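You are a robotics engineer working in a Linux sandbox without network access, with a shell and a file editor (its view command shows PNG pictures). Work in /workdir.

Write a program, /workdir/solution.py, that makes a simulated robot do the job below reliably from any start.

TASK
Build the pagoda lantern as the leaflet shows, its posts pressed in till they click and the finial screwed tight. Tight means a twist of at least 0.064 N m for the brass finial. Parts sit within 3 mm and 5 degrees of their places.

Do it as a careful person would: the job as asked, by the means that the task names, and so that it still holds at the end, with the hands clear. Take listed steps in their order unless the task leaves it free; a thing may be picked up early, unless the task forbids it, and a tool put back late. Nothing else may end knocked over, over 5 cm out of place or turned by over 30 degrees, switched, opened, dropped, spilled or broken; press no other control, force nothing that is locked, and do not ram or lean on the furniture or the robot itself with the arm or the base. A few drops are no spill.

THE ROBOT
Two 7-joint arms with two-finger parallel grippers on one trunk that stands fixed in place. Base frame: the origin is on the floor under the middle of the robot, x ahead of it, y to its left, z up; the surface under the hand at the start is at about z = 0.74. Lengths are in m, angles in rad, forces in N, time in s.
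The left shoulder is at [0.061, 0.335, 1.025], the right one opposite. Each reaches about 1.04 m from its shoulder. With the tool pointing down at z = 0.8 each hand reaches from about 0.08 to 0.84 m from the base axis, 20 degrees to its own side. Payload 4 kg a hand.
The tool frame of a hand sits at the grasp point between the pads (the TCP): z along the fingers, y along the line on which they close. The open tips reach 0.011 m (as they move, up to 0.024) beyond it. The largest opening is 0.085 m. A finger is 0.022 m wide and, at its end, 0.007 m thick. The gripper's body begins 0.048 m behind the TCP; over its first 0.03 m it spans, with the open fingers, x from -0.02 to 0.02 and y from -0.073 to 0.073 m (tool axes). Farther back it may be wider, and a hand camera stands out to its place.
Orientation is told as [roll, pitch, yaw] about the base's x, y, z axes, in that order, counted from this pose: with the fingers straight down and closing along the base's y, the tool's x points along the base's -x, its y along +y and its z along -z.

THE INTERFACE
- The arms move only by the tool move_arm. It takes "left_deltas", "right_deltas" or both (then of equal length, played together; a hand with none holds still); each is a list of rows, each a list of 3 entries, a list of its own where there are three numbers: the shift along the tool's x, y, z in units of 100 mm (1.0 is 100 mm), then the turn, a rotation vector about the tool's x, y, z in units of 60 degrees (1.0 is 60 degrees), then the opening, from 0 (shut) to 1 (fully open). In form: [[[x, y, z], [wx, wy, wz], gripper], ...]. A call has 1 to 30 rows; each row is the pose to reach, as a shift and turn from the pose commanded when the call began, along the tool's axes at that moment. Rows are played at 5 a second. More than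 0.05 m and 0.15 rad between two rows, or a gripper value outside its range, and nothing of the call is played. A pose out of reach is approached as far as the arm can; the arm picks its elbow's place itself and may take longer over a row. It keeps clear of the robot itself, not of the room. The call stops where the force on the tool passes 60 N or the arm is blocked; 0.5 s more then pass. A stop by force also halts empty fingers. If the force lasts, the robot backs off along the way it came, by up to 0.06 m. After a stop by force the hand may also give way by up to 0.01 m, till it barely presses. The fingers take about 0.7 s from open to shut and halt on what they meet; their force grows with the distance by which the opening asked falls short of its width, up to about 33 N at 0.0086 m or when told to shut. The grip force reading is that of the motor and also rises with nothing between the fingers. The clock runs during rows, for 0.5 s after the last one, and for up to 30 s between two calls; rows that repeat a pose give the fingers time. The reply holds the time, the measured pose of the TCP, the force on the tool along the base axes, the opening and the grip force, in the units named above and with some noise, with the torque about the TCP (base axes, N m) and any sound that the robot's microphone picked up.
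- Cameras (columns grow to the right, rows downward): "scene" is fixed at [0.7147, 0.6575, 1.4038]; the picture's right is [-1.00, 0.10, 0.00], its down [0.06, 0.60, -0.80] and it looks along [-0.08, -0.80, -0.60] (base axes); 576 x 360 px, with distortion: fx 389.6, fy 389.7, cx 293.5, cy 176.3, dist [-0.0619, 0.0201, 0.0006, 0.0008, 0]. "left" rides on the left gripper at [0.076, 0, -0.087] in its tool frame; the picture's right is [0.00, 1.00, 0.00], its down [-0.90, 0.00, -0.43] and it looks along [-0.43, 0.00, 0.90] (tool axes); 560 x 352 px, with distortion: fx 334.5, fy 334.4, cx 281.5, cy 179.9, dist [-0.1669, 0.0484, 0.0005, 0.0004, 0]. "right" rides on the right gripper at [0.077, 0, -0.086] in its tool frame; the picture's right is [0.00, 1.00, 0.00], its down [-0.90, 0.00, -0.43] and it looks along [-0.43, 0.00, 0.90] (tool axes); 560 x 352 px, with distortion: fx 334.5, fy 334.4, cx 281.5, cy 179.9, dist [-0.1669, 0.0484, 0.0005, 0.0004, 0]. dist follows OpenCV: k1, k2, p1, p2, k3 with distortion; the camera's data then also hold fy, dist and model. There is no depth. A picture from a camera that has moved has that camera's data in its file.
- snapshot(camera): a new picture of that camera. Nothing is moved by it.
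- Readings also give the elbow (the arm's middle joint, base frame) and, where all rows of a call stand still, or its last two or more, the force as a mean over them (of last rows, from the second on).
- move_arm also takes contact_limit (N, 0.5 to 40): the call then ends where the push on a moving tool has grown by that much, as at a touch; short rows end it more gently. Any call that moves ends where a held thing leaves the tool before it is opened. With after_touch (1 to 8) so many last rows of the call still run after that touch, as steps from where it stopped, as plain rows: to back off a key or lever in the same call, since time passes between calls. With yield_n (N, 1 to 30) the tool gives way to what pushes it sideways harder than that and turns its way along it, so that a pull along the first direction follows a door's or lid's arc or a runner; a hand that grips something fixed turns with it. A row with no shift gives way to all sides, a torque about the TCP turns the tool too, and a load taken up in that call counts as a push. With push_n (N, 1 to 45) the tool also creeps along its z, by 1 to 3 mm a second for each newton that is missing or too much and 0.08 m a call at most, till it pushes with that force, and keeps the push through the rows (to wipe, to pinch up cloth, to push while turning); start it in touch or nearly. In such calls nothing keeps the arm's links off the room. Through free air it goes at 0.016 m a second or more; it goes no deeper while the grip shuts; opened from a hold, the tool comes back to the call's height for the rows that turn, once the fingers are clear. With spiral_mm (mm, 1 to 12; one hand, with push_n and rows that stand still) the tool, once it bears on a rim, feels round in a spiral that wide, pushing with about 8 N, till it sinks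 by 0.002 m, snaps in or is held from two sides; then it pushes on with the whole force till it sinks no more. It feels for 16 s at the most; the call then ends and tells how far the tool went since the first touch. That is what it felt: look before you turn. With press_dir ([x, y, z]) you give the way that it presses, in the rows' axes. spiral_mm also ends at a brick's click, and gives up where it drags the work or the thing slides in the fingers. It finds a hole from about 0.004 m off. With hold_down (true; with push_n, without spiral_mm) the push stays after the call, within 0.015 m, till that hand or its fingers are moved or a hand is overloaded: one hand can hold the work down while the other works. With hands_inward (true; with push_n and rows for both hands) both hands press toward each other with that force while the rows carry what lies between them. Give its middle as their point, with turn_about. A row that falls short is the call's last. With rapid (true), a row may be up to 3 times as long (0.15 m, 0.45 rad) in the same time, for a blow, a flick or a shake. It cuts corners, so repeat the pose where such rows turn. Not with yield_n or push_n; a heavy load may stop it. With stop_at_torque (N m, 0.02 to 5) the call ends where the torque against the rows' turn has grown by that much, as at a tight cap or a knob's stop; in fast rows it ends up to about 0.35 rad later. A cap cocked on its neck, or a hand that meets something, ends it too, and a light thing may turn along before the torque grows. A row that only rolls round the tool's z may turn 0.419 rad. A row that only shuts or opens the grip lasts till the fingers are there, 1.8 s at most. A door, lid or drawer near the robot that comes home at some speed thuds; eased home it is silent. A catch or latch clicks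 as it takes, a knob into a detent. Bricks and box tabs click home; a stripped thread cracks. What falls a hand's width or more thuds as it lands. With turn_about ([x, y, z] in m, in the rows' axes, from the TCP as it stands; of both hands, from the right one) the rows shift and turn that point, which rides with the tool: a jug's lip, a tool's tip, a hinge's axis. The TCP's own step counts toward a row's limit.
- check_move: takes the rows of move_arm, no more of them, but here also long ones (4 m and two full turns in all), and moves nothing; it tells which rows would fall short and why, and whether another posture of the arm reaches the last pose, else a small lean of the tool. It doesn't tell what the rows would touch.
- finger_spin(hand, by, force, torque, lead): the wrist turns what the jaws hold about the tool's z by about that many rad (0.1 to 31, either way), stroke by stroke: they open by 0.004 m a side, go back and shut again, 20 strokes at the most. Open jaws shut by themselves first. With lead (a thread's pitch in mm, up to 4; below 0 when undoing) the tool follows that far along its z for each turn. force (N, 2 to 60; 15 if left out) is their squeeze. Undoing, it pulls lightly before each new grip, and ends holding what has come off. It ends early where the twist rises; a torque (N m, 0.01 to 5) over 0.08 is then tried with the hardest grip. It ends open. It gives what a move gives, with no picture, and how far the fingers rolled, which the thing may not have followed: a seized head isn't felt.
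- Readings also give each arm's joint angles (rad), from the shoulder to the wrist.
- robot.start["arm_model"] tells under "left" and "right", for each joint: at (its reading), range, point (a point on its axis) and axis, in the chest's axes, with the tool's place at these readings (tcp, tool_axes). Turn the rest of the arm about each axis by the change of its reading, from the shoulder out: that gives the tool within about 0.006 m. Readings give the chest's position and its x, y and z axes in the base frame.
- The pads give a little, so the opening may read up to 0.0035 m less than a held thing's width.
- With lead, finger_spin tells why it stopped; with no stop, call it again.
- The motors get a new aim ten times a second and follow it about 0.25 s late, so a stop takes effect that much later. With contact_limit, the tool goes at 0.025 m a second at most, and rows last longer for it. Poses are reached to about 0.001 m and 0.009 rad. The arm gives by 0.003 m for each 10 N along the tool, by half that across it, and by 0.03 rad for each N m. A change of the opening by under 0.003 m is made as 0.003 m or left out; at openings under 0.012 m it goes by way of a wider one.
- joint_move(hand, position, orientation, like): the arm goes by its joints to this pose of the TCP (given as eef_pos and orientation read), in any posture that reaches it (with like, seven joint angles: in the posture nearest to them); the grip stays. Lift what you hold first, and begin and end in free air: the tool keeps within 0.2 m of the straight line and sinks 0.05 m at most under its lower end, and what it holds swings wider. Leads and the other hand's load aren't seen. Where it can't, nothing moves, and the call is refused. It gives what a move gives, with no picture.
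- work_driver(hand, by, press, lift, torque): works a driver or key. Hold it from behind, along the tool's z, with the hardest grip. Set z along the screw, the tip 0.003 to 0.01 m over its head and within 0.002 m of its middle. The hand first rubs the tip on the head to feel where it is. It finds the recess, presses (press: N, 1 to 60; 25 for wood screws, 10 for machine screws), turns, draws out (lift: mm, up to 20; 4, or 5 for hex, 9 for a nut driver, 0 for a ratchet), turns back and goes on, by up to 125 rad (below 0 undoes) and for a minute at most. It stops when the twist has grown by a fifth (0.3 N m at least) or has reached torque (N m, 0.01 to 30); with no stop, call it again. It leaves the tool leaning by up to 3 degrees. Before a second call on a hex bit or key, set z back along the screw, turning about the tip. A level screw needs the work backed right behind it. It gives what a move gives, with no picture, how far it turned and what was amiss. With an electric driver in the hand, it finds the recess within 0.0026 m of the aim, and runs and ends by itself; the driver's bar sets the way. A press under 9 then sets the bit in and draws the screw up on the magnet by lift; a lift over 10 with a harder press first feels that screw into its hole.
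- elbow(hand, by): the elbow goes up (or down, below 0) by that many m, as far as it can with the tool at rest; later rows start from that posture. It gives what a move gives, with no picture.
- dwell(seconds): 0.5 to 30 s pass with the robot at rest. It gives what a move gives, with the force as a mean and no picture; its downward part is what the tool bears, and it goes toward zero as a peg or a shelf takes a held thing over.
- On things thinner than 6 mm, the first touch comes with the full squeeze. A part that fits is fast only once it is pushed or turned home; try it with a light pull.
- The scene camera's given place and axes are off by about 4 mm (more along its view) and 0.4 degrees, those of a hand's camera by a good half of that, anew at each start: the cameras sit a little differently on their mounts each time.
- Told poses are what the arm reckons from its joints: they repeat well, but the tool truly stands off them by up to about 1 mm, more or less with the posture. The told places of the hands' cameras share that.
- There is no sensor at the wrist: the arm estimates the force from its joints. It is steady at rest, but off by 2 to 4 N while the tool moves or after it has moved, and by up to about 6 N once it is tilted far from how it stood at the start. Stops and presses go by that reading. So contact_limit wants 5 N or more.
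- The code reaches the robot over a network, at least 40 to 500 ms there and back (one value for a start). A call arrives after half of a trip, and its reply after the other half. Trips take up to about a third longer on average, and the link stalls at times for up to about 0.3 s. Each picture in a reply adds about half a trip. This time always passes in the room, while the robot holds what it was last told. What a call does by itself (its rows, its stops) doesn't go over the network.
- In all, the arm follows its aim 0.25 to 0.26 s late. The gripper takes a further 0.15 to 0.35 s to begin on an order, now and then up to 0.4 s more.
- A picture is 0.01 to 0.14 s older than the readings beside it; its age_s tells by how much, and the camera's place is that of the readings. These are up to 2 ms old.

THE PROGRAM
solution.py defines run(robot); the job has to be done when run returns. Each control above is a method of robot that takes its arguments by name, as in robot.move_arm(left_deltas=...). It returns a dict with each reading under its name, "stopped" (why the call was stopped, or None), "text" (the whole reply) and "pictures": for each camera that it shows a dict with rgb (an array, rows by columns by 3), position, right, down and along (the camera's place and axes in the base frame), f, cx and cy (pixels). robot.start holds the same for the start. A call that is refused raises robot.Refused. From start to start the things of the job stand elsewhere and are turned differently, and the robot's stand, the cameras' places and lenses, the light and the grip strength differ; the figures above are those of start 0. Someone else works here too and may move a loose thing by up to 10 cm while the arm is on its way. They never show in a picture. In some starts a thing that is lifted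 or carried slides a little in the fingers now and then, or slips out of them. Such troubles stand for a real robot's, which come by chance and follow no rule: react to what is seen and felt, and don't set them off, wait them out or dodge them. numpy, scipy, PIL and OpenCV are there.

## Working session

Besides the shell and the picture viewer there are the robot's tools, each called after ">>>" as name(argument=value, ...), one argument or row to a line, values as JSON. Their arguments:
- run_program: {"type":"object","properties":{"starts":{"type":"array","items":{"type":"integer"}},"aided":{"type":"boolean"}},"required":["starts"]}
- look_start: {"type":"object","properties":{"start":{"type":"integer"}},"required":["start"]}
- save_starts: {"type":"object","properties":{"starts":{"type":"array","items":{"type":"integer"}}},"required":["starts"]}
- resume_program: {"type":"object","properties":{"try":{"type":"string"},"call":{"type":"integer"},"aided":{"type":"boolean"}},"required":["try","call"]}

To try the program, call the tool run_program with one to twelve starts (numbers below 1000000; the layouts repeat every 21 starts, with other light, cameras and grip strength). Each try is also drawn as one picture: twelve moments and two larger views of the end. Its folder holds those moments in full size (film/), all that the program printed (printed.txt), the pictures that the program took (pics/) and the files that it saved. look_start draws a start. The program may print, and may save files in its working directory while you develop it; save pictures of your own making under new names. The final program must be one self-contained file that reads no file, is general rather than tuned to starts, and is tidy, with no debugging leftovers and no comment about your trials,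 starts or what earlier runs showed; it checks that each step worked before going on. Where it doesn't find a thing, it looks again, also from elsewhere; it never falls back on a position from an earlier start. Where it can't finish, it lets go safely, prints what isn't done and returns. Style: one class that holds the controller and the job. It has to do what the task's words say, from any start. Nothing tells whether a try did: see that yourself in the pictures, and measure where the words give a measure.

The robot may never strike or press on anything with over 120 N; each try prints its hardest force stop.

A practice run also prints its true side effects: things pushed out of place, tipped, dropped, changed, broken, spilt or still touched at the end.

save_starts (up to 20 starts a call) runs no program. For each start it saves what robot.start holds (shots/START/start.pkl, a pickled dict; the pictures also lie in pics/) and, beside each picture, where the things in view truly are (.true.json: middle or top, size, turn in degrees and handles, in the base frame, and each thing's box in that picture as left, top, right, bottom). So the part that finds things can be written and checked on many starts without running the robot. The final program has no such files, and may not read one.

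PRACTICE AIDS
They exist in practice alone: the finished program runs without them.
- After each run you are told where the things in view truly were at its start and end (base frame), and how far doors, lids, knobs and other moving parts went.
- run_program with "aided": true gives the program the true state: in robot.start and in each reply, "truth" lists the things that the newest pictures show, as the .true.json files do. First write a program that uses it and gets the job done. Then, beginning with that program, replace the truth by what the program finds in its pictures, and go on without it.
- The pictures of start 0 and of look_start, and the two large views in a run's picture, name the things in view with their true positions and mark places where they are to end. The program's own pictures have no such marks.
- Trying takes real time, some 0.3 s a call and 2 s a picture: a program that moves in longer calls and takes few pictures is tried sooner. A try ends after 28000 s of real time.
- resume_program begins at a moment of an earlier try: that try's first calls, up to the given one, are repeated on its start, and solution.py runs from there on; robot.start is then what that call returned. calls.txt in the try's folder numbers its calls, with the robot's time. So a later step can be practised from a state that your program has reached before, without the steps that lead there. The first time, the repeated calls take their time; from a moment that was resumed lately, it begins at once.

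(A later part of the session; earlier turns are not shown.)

View /workdir/runs/019_start0/film.png

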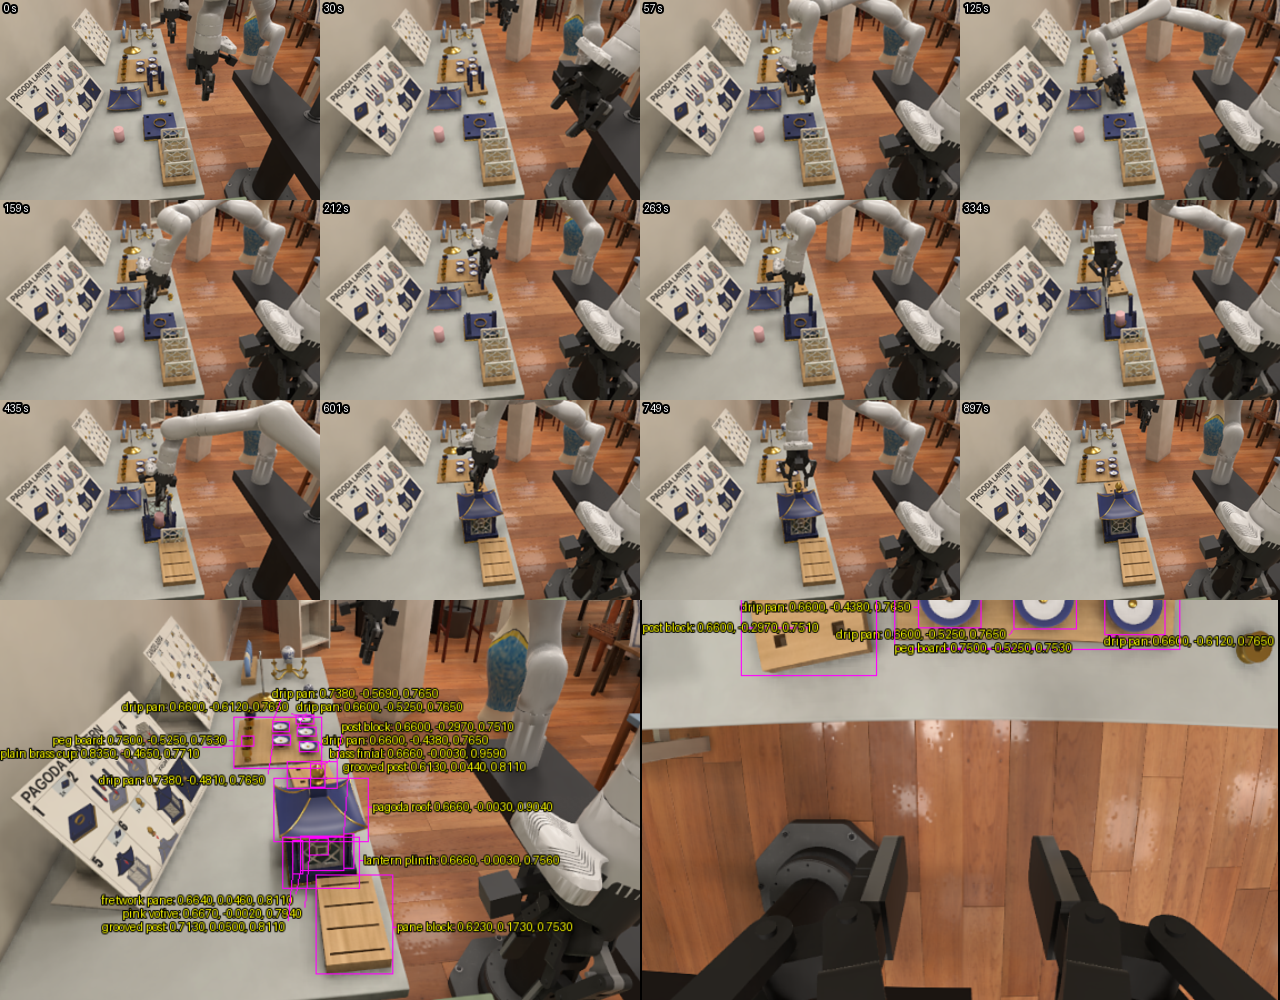

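```bash
cd /workdir; ls; ls runs | tail -8; wc -l src/*.py; cat dev/mk.sh; cat dev/log.py
```

```text
__pycache__
dev
pics
runs
sheet.py
shots
solution.py
src
start0
view
018_start2
018_start3
018_start6
018_start7
018_start8
018_start9
019_start0
019_start6
  123 src/a2_shapes.py
  192 src/a_head.py
  131 src/b_arm.py
  242 src/c_plan.py
  115 src/d1_fit.py
  141 src/d2_find.py
  300 src/e_job.py
 1244 total
#!/bin/bash
cd /workdir; cat src/{a_head,a2_shapes,b_arm,c_plan,d1_fit,d2_find,e_job}.py > dev/final.py
cat dev/final.py "$@" > solution.py; python3 -m py_compile solution.py && wc -l solution.py


import pickle as _pk, time as _tm, builtins as _bi
_log=open('log.txt','w',buffering=1); _S=Record(n=0,truth=[],b=None,depth=0)
np.set_printoptions(suppress=True,linewidth=200)
def print(*a):
    _bi.print(*a,file=_log)
    if str(a[0]).startswith(('Not','Done','Setback')): _bi.print(*a)
def _wrap(name,show):
    f=getattr(LanternBuilder,name)
    def g(self,*a,**k):
        _S.b=self; r=f(self,*a,**k); s=show(self,r,*a,**k)
        if s: print('%6.1f'%self.reading['time_s'],name,s)
        return r
    setattr(LanternBuilder,name,g)
def _call(self,r,control,**k):
    x=[l[:110] for l in self.reading['text'].split('\n') if not l.startswith(('left_','right_','left j','right j','chest','time_s')) and 'changed by as much' not in l and 'grown by' not in l]
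    return x and control+' '+str(x)
_wrap('call',_call)
_q=open('q.txt','w',buffering=1)
def _cq(s,r,control,**k):
    h=k.get('hand') or ('left' if 'left_deltas' in k else 'right')
    _bi.print(h,s.reading['time_s'],*s.reading[h+'_joint angles'],*tool_numbers(s.measured(h)).round(4),s.reading[h+'_opening'],*s.reading[h+'_contact_force'],file=_q)
_wrap('call',_cq)
_NAMES={'lantern plinth':'plinth','grooved post':'post','post block':'post block','fretwork pane':'pane','pane block':'pane block','pink votive':'votive','pagoda roof':'roof','brass finial':'finial'}
class _Robot:
    def __init__(s,r): s._r=r
    def __getattr__(s,n): return getattr(s._r,n)
    def snapshot(s,**k):
        r=s._r.snapshot(**k); _S.truth=r.get('truth') or []; return r
def _look(s,v,hand):
    _S.n+=1; v.n=_S.n; v.truth=_S.truth
    _pk.dump(dict(view={**vars(v),'rgb':v.rgb.astype(np.uint8)},time=s.reading['time_s'],mount=dict(s.mount),balance=dict(s.balance),
      things=[(t.kind,t.pose,None if t.holder is None else [o is t.holder for o in s.things].index(True),t.home) for t in s.things],
      held=s.held and ([o is s.held.thing for o in s.things].index(True),s.held.grip)),open('v%03d.pkl'%_S.n,'wb'))
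_wrap('look',_look)
def _err(t,views):
    c=placed(t.pose,np.array([[0,0,BOXES[t.kind][-1][3]/2]]))[0]
    ts=[x for v in views for x in v.truth if _NAMES.get(x['name'])==t.kind]
    if not ts: return ''
    x=min(ts,key=lambda x:np.linalg.norm(c-x['centre'])); return 'err %s tilt %s'%(((c-x['centre'])*1e3).round(1),x['tilt'])
_fit=LanternBuilder.fit
def _f(s,t,views,slack,*a,**k):
    b=t.pose; q=_fit(s,t,views,slack,*a,**k)
    if q>0.3 or len(views)==1: print('%6.1f'%s.reading['time_s'],'  fit v%d'%views[-1].n,t.kind,'q %.2f'%q,'d',((t.pose[:3,3]-b[:3,3])*1e3).round(1),_err(t,views))
    return q
LanternBuilder.fit=_f
_wrap('calibrate',lambda s,r,v:' '.join('%s %s %s'%(h,(s.mount[h][:3,3]*1e3).round(1),(Rotation.from_matrix(s.mount[h][:3,:3]).as_rotvec()*1e3).round(1)) for h in HANDS))
def _map(s,r,v):
    h=s.heights(s.things); im=np.dstack([np.clip((h-TABLE)*1700,0,255),s.bare*120,(s.clutter>TABLE)*160]).astype(np.uint8); cv2.imwrite('map%03d.png'%_S.n,im[::-1,::-1])
    _pk.dump(dict(things=[(t.kind,t.pose,None if t.holder is None else [o is t.holder for o in s.things].index(True),t.home) for t in s.things],clutter=s.clutter,bare=s.bare,shoulder=s.shoulder),open('state%03d.pk'%_S.n,'wb'))
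    return 'cpu %.0f'%_tm.process_time()
_wrap('map_table',_map)
_wrap('take',lambda s,r,p:'%s %s %s cost %.1f %s op %.4f cpu %.0f'%(p.thing.kind,p.hand,r,p.cost,tool_numbers(s.aim[p.hand]).round(3).tolist(),s.reading[p.hand+'_opening'],_tm.process_time()))
_wrap('descend',lambda s,r,g:'short %.1f off %s'%(r*1e3,(((s.measured(s.held.hand)@np.linalg.inv(s.held.grip))[:2,3]-g[:2,3])*1e3).round(1)))
_wrap('lower',lambda s,r,*a:'%s short %.1f %s'%(s.held.thing.kind,r*1e3,tool_numbers(s.aim[s.held.hand]).round(3).tolist()))
_wrap('press',lambda s,r,p,*a:'%s height %.1f %s'%(p.kind,r*1e3,s.clicked))
_wrap('push',lambda s,r,h,f,*a,**k:'%s F %s'%(f,s.reading[h+'_contact_force']))
_wrap('put_aside',lambda s,r,t,*a:'%s -> %s %s up %.2f'%(t.kind,r,t.pose[:3,3].round(3),t.pose[2,2]))
_wrap('bring_plinth_into_reach',lambda s,r:'%s %.2f cpu %.0f'%(s.plinth.pose[:3,3].round(3),yaw_of(s.plinth.pose),_tm.process_time()))
_wrap('unwind',lambda s,r,h:'%s q %s'%(h,s.reading[h+'_joint angles']))
_run=run
def run(robot):
    try: _run(_Robot(robot))
    except Exception:
        import traceback; print(traceback.format_exc()); _bi.print('CRASH',traceback.format_exc()[-300:])
```

```bash
cd /workdir; cat src/a_head.py src/a2_shapes.py src/b_arm.py
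```

```text
"""Builds the pagoda lantern: four posts, the votive, four panes, the roof and the finial.

Poses are 4 x 4 matrices in the base frame. A thing's own frame lies in the middle of its
foot, with z up its axis. Lengths are in m, angles in rad, forces in N.
"""
import re
from copy import deepcopy
from types import SimpleNamespace as Record

import cv2
import numpy as np
from scipy.ndimage import binary_dilation, binary_opening, distance_transform_edt, gaussian_filter1d, label, maximum_filter
from scipy.spatial import ConvexHull
from scipy.spatial.transform import Rotation

HANDS = ("left", "right")
UP = np.array([0.0, 0.0, 1.0])
TABLE = 0.74

# The arm and the gripper.
UPPER_ARM, FOREARM, WRIST, REACH = 0.4208, 0.3143, 0.3095, 0.724
FULL_OPENING, PAD = 0.085, 0.011
FLIP = np.diag([1.0, -1.0, -1.0, 1.0])

# The map of the table: its corner, the size of a cell, the number of cells, and every other cell's place.
MAP_CORNER, CELL, MAP_SIZE = np.array([0.3, -0.7]), 0.002, (400, 700)
MAP_POINTS = np.dstack([MAP_CORNER + CELL * np.dstack(np.indices(MAP_SIZE)), np.zeros(MAP_SIZE)])[::2, ::2]

# The room that each thing takes, as boxes (half length, half width, bottom, top).
BOXES = {
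    "plinth": [(0.072, 0.072, 0.0, 0.024), (0.026, 0.026, 0.024, 0.033)],
    "post": [(0.008, 0.008, 0.0, 0.117)],
    "votive": [(0.02, 0.02, 0.0, 0.06)],
    "pane": [(0.0455, 0.0015, 0.0, 0.094)],
    "roof": [(0.081, 0.081, 0.0, 0.03), (0.048, 0.048, 0.03, 0.046), (0.028, 0.028, 0.046, 0.06),
             (0.016, 0.016, 0.06, 0.08), (0.003, 0.003, 0.08, 0.089)],
    "finial": [(0.0135, 0.0135, 0.0, 0.04)],
    "post block": [(0.055, 0.055, 0.0, 0.022)],
    "pane block": [(0.055, 0.095, 0.0, 0.026)],
}

# How each part is held: its width and the jaws' gap around it, the height of the grip on it, how far the
# fingertips reach past that, their least height over its foot, the number of ways round, the greatest lean.
GRIPS = {
    "plinth": Record(width=0.052, gap=0.07, height=0.03, depth=PAD, floor=0.0255, ways=24, lean=0.31),
    "post": Record(width=0.016, gap=0.032, height=0.099, depth=PAD, floor=0.003, ways=4, lean=1.05),
    "votive": Record(width=0.04, gap=0.054, height=0.05, depth=PAD, floor=0.003, ways=24, lean=1.05),
    "pane": Record(width=0.003, gap=0.018, height=0.077, depth=PAD, floor=0.003, ways=2, lean=0.85),
    "roof": Record(width=0.032, gap=0.052, height=0.07, depth=PAD, floor=0.0605, ways=4, lean=0.75),
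    "finial": Record(width=0.027, gap=0.044, height=0.022, depth=0.016, floor=0.0025, ways=36, lean=1.05),
}

# The parts in the leaflet's order: how far above its seat each enters, how far short of it it may be let go,
# and the push with which it feels for the way in.
PARTS = {
    "post": Record(entry=0.011, short=0.004, push=12),
    "votive": Record(entry=0.009, short=0.004, push=8),
    "pane": Record(entry=0.105, short=0.04, push=6),
    "roof": Record(entry=0.01, short=0.004, push=8),
    "finial": Record(entry=0.003, short=0.002, push=8),
}
STUD_HEIGHT, THREAD_LENGTH, THREAD_PITCH = 0.086, 0.006, 0.001
TIGHT = 0.13  # N m: twice the twist that is asked for
SLIDE = 0.01  # room for a carried part to slide down in the fingers
STOPOVER = 3.0  # the cost of putting a part down on its way
PATIENCE = 14  # the number of setbacks after which the job is given up

# How freely a fit may shift and turn a thing on the table, a thing in a holder or the hand, and a camera.
ON_TABLE = np.array([0.01, 0.01, 0.0, 0.0, 0.0, 0.15])
IN_PLACE = np.array([0.001, 0.001, 0.0, 0.0, 0.0, 0.02])
SLIDING = np.array([0.001, 0.001, 0.005, 0.0, 0.0, 0.02])
ON_MOUNT = np.array([0.002, 0.002, 0.003, 0.004, 0.004, 0.004])


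class Setback(Exception):
    """Something went otherwise than planned, so the table has to be looked over anew."""


def pose(x=0.0, y=0.0, z=0.0, yaw=0.0, lean=0.0, side=0.0):
    """The pose, or an array of poses, at a point and turned by yaw, then lean, then side."""
    x, y, z, yaw, lean, side = np.broadcast_arrays(x, y, z, yaw, lean, side)
    turns = Rotation.from_euler("ZYX", np.stack([yaw, -lean, side], -1).reshape(-1, 3))
    result = np.tile(np.eye(4), x.shape + (1, 1))
    result[..., :3, :3] = turns.as_matrix().reshape(x.shape + (3, 3))
    result[..., :3, 3] = np.stack([x, y, z], -1)
    return result


def tool(*numbers, **named):
    """A pose of the tool: fingers down, the camera on the side of yaw, the fingers leaning there."""
    return pose(*numbers, **named) @ FLIP


def tool_numbers(tools, near=0.0):
    """The inverse of tool(), with the yaw that lies nearest to the given one."""
    yaw = near + wrap(np.arctan2(tools[..., 1, 0], tools[..., 0, 0]) - near)
    lean = np.arcsin(np.clip(tools[..., 2, 0], -1, 1))
    side = np.arctan2(-tools[..., 2, 1], -tools[..., 2, 2])
    return np.concatenate([tools[..., :3, 3], np.stack([yaw, lean, side], -1)], -1)


def wrap(angle):
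    return (angle + np.pi) % (2 * np.pi) - np.pi


def unit(vectors):
    return vectors / (np.linalg.norm(vectors, axis=-1, keepdims=True) + 1e-12)


def raised(poses, by):
    return pose(z=by) @ poses


def placed(poses, points):
    """Points given in the frame of a pose, or of each pose, in the base frame."""
    return points @ np.swapaxes(poses[..., :3, :3], -1, -2) + poses[..., None, :3, 3]


def distance(first, second):
    return np.linalg.norm(first[..., :3, 3] - second[..., :3, 3], axis=-1)


def yaw_of(frame):
    return np.arctan2(frame[1, 0], frame[0, 0])


def upright(frame):
    return frame[2, 2] > 0.9


def box_points(box, count=2):
    length, width, bottom, top = box
    steps = np.linspace(-1, 1, count)
    return np.array([(length * a, width * b, (bottom + top + (top - bottom) * c) / 2)
                     for a in steps for b in steps for c in steps])


def fingertip(opening):
    """How far the fingertips reach beyond the TCP."""
    return np.sqrt(0.0575 ** 2 - (opening / 2 - 0.0057) ** 2) - 0.033


def hand_points(opening):
    """Points on the fingers, and on the rest of the hand, in the tool frame."""
    half, tip = opening / 2, fingertip(opening)
    outline = [(0, 0, 11), (7, 0, 11), (0, 8, 11), (8, 8, 11), (0, 16, 11), (10, 16, 11),
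               (0, 26, 11), (12, 26, 11), (0, 37, 11), (8, 40, 19), (15, 42, 19), (24, 44, 13),
               (32, 51, 13), (36, 60, 10), (6, 52, 19), (18, 54, 19)]
    fingers = [(a * width / 1e3, b * (half + out / 1e3), tip - back / 1e3)
               for out, back, width in outline for a in (-1, 0, 1) for b in (-1, 1)]
    body = [(x, y, -0.048) for x in (-0.02, 0, 0.02) for y in np.linspace(-1, 1, 9) * (half + 0.04)]
    body += [(x, y, z) for x in (-0.02, 0.02) for y in np.linspace(-0.066, 0.066, 9) for z in (-0.062, -0.08)]
    body += [(x, y, -0.087 + 0.47 * (x - 0.076)) for x in np.linspace(0.04, 0.1, 5) for y in (-0.021, 0, 0.021)]
    body += [(x, y, z) for x, z in ((0.108, -0.1), (-0.045, -0.1), (-0.068, -0.1), (-0.068, -0.12),
                                    (-0.068, -0.14)) for y in (-0.024, -0.008, 0.008, 0.024)]
    body += [(0.09, y, z) for y in np.linspace(-0.045, 0.045, 5) for z in (-0.15, -0.19)]
    body += [(0.046 * np.cos(a), 0.046 * np.sin(a), z) for a in np.arange(10) * np.pi / 5
             for z in np.linspace(-0.095, -0.35, 11)]
    return np.array(fingers), np.array(body)


def stances(kind):
    """The ways in which a thing can stand or lie on the table."""
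    lying = {"post": (0.0079, np.pi / 2, 0.06), "votive": (0.02, np.pi / 2, 0.03), "finial": (0.0135, 1.47, 0.022)}
    if kind not in lying:
        return [] if kind == "pane" else [pose(z=TABLE)]
    height, tilt, middle = lying[kind]
    return [pose(z=TABLE), pose(z=TABLE + height, lean=tilt) @ pose(z=-middle)]


def kit():
    """The things of the job, as yet unplaced, with the posts and the panes in their blocks."""
    things = {kind: Record(kind=kind, pose=pose(z=TABLE), holder=None, home=False)
              for kind in ("plinth", "roof", "post block", "pane block", "votive", "finial")}
    stored = [("post", pose(x, y, TABLE + 0.01)) for x in (-0.03, 0.03) for y in (-0.03, 0.03)]
    stored += [("pane", pose(0.0, y, TABLE + 0.006)) for y in (-0.075, -0.025, 0.025, 0.075)]
    return [*things.values(), *(Record(kind=kind, pose=where, holder=things[kind + " block"], home=False)
                                for kind, where in stored)]


def seats(kind):
    """Where parts of a kind belong, in the plinth's frame: a list of places, each in every way round."""
    quarters = np.arange(4) * np.pi / 2
    if kind == "post":
        return [pose(yaw=turn) @ pose(0.05, 0.05, 0.013, quarters) for turn in quarters]
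    if kind == "pane":
        return [pose(yaw=turn) @ pose(0.0, 0.05, 0.024, quarters[::2]) for turn in quarters]
    if kind == "roof":
        return [pose(z=0.119, yaw=quarters)]
    height = 0.024 if kind == "votive" else 0.119 + STUD_HEIGHT
    return [pose(z=height, yaw=np.arange(12) * np.pi / 6)]

def solid(colour, points, sharp=True):
    """A convex piece of a thing; its outline is fitted to pictures if it is sharp."""
    hull = ConvexHull(points)
    return Record(colour=colour, points=np.array(points)[hull.vertices], sharp=sharp,
                  planes=np.unique(hull.equations.round(7), axis=0))


def slab(length, width, bottom, top, x=0.0, y=0.0):
    """The corners of a box that is given in mm."""
    return (box_points((length, width, bottom, top)) + (x, y, 0)) / 1e3


def lathed(*profile, sides=32):
    """Points on a turned shape whose radii and heights are given in mm."""
    angles = np.arange(sides) * 2 * np.pi / sides
    return np.array([(radius * np.cos(a), radius * np.sin(a), z) for radius, z in profile for a in angles]) / 1e3


def rods(radius, *path):
    """Straight pieces of a round rod along a level or sloping path that is given in mm."""
    pieces = []
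    for start, end in zip(np.array(path[:-1]), np.array(path[1:])):
        x, y, z = end - start
        frame = pose(*start / 1e3, np.arctan2(y, x), np.arctan2(z, np.hypot(x, y)) - np.pi / 2)
        pieces.append(placed(frame, lathed((radius, 0), (radius, np.linalg.norm(end - start)), sides=12)))
    return pieces


def fourfold(colour, *pieces):
    return [solid(colour, placed(pose(yaw=turn * np.pi / 2), points)) for points in pieces for turn in range(4)]


SHAPES = {
    "plinth": [solid("brass", slab(72, 72, 0, 6)), solid("blue", slab(68, 68, 6, 24)),
               solid("brass", lathed((26, 24), (26, 33))), solid("blue", lathed((21, 32), (21, 33.02)), False),
               *fourfold("hole", slab(5.9, 5.9, 23, 24.02, 50, 50))],
    "post": [solid("blue", slab(4, 4, 11, 117)), solid("blue", slab(5, 5, 0, 11), False),
             *fourfold("blue", np.vstack([slab(2.8, 2.8, 12, 111, 5.05, 5.05), slab(1.8, 1.8, 117, 117, 6.05, 6.05)]))],
    "votive": [solid("pink", lathed((20, 0), (20, 57.8), (18.3, 59.5)))],
    "pane": [solid("white", np.vstack([slab(45.5, 1.6, 3.5, 90.5), slab(42, 1.6, 0, 94)]))],
    "roof": [solid("blue", np.vstack([slab(80, 80, 6, 14), slab(48, 48, 24, 24)]), False),
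             solid("blue", np.vstack([slab(48, 48, 24, 24), slab(16, 16, 54, 54)]), False),
             solid("blue", slab(16, 16, 54, 80), False), solid("brass", lathed((2.9, 80), (2.9, 88), sides=12)),
             *fourfold("brass", *rods(1.5, (17, 17, 57.5), (32, 32, 41), (48, 48, 29), (64, 64, 24), (78, 78, 27)))],
    "finial": [solid("brass", lathed((11.9, 0), (11.9, 3), (8, 5.6), sides=20)),
               solid("brass", lathed((8, 3), (8, 14), sides=20)),
               solid("brass", lathed((8.3, 11), (10.5, 14), (12.5, 18), (13.3, 22), (12.7, 26), (10.2, 31), (5.8, 36),
                                     (0.9, 40), sides=24))],
    "post block": [solid("wood", slab(54.9, 54.9, 0, 22)), *fourfold("hole", slab(6, 6, 21, 22.02, 30, 30))],
    "pane block": [solid("wood", slab(54.9, 94.9, 0, 26)),
                   *[solid("hole", slab(46.5, 1.8, 25, 26.02, 0, y)) for y in (-75, -25, 25, 75)]],
}


def hand_shape(opening):
    """The fingers as the hand's own camera sees them, in the tool frame."""
    half, tip = opening * 500, fingertip(opening) * 1e3
    pieces = ([(-0.5, -0.5, 11.5), (8, -0.5, 11.5), (-0.5, 38, 11.5), (14, 38, 11.5), (13, 22, 11.5)],
              [(5, 36, 20), (5, 58, 20), (20, 58, 20), (20, 36, 20)],
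              [(14, 36, 14), (14, 60, 14), (30, 40, 14), (62 - half / 2, 66, 14), (62 - half / 2, 85, 14)])
    return [solid("hand", np.array([(a * width, side * (half + out), tip - back) for out, back, width in piece
                                    for a in (-1, 1)]) / 1e3) for piece in pieces for side in (-1, 1)]


def cast(origin, rays, bodies):
    """What each ray meets first among bodies (pose, solids): the body's number, its colour and the distance."""
    owner, colour = np.full(len(rays), -1), np.full(len(rays), "", "U5")
    depth = np.full(len(rays), np.inf)
    for number, (frame, solids) in enumerate(bodies):
        start, along = (origin - frame[:3, 3]) @ frame[:3, :3], rays @ frame[:3, :3]
        for piece in solids:
            rate = along @ piece.planes[:, :3].T + 1e-12
            reach = -(start @ piece.planes[:, :3].T + piece.planes[:, 3]) / rate
            enter, leave = np.where(rate < 0, reach, 0).max(1), np.where(rate < 0, np.inf, reach).min(1)
            hit = enter < np.minimum(leave, depth)
            owner[hit], colour[hit], depth[hit] = number, piece.colour, enter[hit]
    return owner, colour, depth


def told_camera(picture):
    frame = pose(*picture["position"])
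    frame[:3, :3] = Rotation.from_matrix(np.transpose([picture[axis] for axis in ("right", "down", "along")])).as_matrix()
    return frame


def project(view, camera, points):
    """The pixels at which a camera sees points."""
    local = (points - camera[:3, 3]) @ camera[:3, :3]
    x, y = np.moveaxis(np.clip(local[..., :2] / np.maximum(local[..., 2:], 1e-3), -1.5, 1.5), -1, 0)
    k1, k2, p1, p2, k3 = view.distortion
    r = x * x + y * y
    scale = 1 + r * (k1 + r * (k2 + r * k3))
    bent = x * scale + 2 * p1 * x * y + p2 * (r + 2 * x * x), y * scale + p1 * (r + 2 * y * y) + 2 * p2 * x * y
    return np.stack(bent, -1) * view.lens.diagonal()[:2] + view.lens[:2, 2]


def rays_through(view, camera, pixels):
    flat = cv2.undistortPointsIter(pixels.reshape(-1, 1, 2).astype(float), view.lens, view.distortion, None, None,
                                   (cv2.TERM_CRITERIA_COUNT, 12, 0)).reshape(-1, 2)
    return unit(np.column_stack([flat, np.ones(len(flat))])) @ camera[:3, :3].T


def nudge(numbers):
    """The pose of a small shift and a small rotation vector."""
    result = pose(*numbers[:3])
    result[:3, :3] = Rotation.from_rotvec(numbers[3:]).as_matrix()
    return result


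COLOURS = {"blue": (-0.35, 0.17, 0.08, 1.5), "brass": (0.06, 0.5, -2.0, -0.38), "wood": (0.13, 0.3, -0.42, -0.15),
           "pink": (0.09, 0.45, -0.06, 0.15), "table": (-0.06, 0.06, -0.07, 0.07)}


def likeness(colours, name):
    """How far colours are that of a material, from 0 to 1; holes and white count against the rest of their row."""
    if name in ("hole", "white"):
        level = np.log(colours[..., 2 if name == "white" else 1] + 8)
        return np.clip(2 * (level - level.mean(-1, keepdims=True)) * (1 if name == "white" else -1) + 0.5, -1, 2)
    red, green, blue = np.moveaxis(np.log(colours + 8), -1, 0)
    least_red, most_red, least_blue, most_blue = COLOURS[name]
    inside = np.min([red - green - least_red, most_red - red + green,
                     blue - green - least_blue, most_blue - blue + green], 0)
    return np.clip(0.5 + inside / 0.06, 0, 1)


class LanternBuilder:
    """The controller of both arms, and the job."""

    def __init__(self, robot):
        self.robot = robot
        self.reading = robot.start
        chest, axes = np.array(robot.start["chest position"]), np.array(robot.start["chest axes"])
        self.shoulder = {hand: chest + robot.start["arm_model"][hand]["point"][1] @ axes for hand in HANDS}
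        self.aim = {hand: self.measured(hand) for hand in HANDS}
        self.opening = {hand: FULL_OPENING for hand in HANDS}
        self.rig = {hand: np.linalg.inv(told_camera(robot.start["pictures"][hand])) @ self.aim[hand] for hand in HANDS}
        self.mount, self.balance = {}, {}
        self.held = None
        self.clicked = False
        self.things = kit()
        self.plinth = self.things[0]
        self.clutter = np.full(MAP_SIZE, TABLE + 0.13, np.float32)
        self.bare = None

    # ---------------------------------------------------------------- moving the arms

    def call(self, control, **arguments):
        """Uses a control of the robot, keeps its readings and tells whether it was stopped."""
        self.reading = getattr(self.robot, control)(**arguments)
        self.clicked |= bool(re.search("heard:.*(snap|click)", self.reading["text"]))
        return bool(self.reading["stopped"])

    def measured(self, hand):
        roll, pitch, yaw = self.reading[hand + "_orientation"]
        return pose(*self.reading[hand + "_eef_pos"], yaw, -pitch, roll) @ tool(yaw=np.pi)

    def bearing(self, hand, frame):
        x, y = frame[:2, 3] - self.shoulder[hand][:2]
        return np.arctan2(y, x)

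    def line(self, hand, start, end, step=0.04, turn_step=0.135):
        """Poses from start to end, turning the way round that keeps the wrist off its stop."""
        first, last = (tool_numbers(frame, self.bearing(hand, frame)) for frame in (start, end))
        change = last - first
        turn = np.hypot(change[3], np.linalg.norm(change[4:])) + 0.5 * min(abs(change[3]), abs(change[5]))
        count = int(max(np.linalg.norm(change[:3]) / step, turn / turn_step)) + 1
        return tool(*(first + change * np.linspace(0, 1, count + 1)[1:, None]).T)

    def play(self, hand, poses, **options):
        """Moves through the poses and tells whether it was stopped on the way."""
        for first in range(0, len(poses), 20):
            part = np.array(poses[first:first + 20])
            rows = [[(10 * step[:3, 3]).tolist(),
                     (Rotation.from_matrix(step[:3, :3]).as_rotvec() * 3 / np.pi).tolist(),
                     self.opening[hand] / FULL_OPENING] for step in np.linalg.inv(self.aim[hand]) @ part]
            stopped = self.call("move_arm", **{hand + "_deltas": rows}, **options)
            stopped = stopped or "out of reach" in self.reading["text"]
            self.aim[hand] = self.measured(hand) if stopped or "push_n" in options else part[-1]
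            self.check_hold()
            if stopped:
                return True
        return False

    def check_hold(self):
        held = self.held
        if held and self.reading[held.hand + "_opening"] < 0.35 * GRIPS[held.thing.kind].width:
            held.thing.pose, self.held = held.origin, None
            raise Setback(f"the {held.thing.kind} slipped out of the fingers")

    def trim(self, hand, share):
        """In free air, takes a share of the tool's error for a slip in the reckoning of its aim."""
        aim = tool_numbers(self.aim[hand])
        self.aim[hand] = tool(*(aim + share * (tool_numbers(self.measured(hand), aim[3]) - aim)))

    def fly(self, hand, poses):
        """Moves through poses that lie in free air."""
        if self.play(hand, poses):
            raise Setback(f"the {hand} hand was stopped on its way")
        self.trim(hand, 0.6)

    def move(self, hand, target, step=0.025):
        self.fly(hand, self.line(hand, self.aim[hand], target, step))

    def feel(self, hand, target, limit=6.0, step=0.004):
        """Moves straight until it touches something, and tells whether it did."""
        return self.play(hand, self.line(hand, self.aim[hand], target, step), contact_limit=limit)

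    def push(self, hand, force, rows, **options):
        down = (-self.aim[hand][2, :3]).tolist()
        self.play(hand, [self.aim[hand]] * rows, push_n=force, press_dir=down, **options)

    def jaws(self, hand, opening):
        """Sets the jaws, waits for them and tells the width between them."""
        if opening != self.opening[hand]:
            self.opening[hand] = opening
            self.play(hand, [self.aim[hand]] * 3)
        return self.reading[hand + "_opening"]

    def swing(self, hand, target):
        """Goes by the joints into a posture with the elbow up and the wrist in mid range."""
        angles = Rotation.from_matrix((target @ tool(yaw=np.pi))[:3, :3]).as_euler("xyz")
        self.call("joint_move", hand=hand, position=target[:3, 3].tolist(), orientation=angles.tolist(),
                  like=[0.0, 0.5, -0.2, 1.5, 0.1, 1.0, 0.0])
        self.aim[hand] = self.measured(hand)

    def rest_pose(self, hand):
        return tool(0.5, 1.35 * self.shoulder[hand][1], 1.03, 0.0, 0.2)

    def rest(self, hand):
        if distance(self.aim[hand], self.rest_pose(hand)) > 0.05:
            self.fly(hand, self.route(hand, self.aim[hand], self.rest_pose(hand), self.things))

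    def twisted(self, hand):
        """Whether the elbow has drifted far out or the wrist has turned over."""
        angles = self.reading[hand + "_joint angles"]
        return abs(angles[2]) > 1.45 or abs(angles[4]) > 1.9 or angles[5] < -0.05

    def unwind(self, hand):
        high = raised(self.rest_pose(hand), 0.1)
        self.play(hand, self.line(hand, self.aim[hand], raised(self.aim[hand], high[2, 3] - self.aim[hand][2, 3])))
        self.swing(hand, high)

    def travel(self, hand, target, opening=None):
        """Goes over everything on the table to the target, or as near above it as is clear, and sets the jaws."""
        self.rest(HANDS[hand == "left"])
        others = [thing for thing in self.things if not (self.held and thing is self.held.thing)]
        for _ in range(2):
            if self.twisted(hand):
                self.unwind(hand)
            self.fly(hand, self.route(hand, self.aim[hand], target, others, self.held, opening))
            if not self.twisted(hand):
                break
        if opening is not None:
            self.jaws(hand, opening)
```

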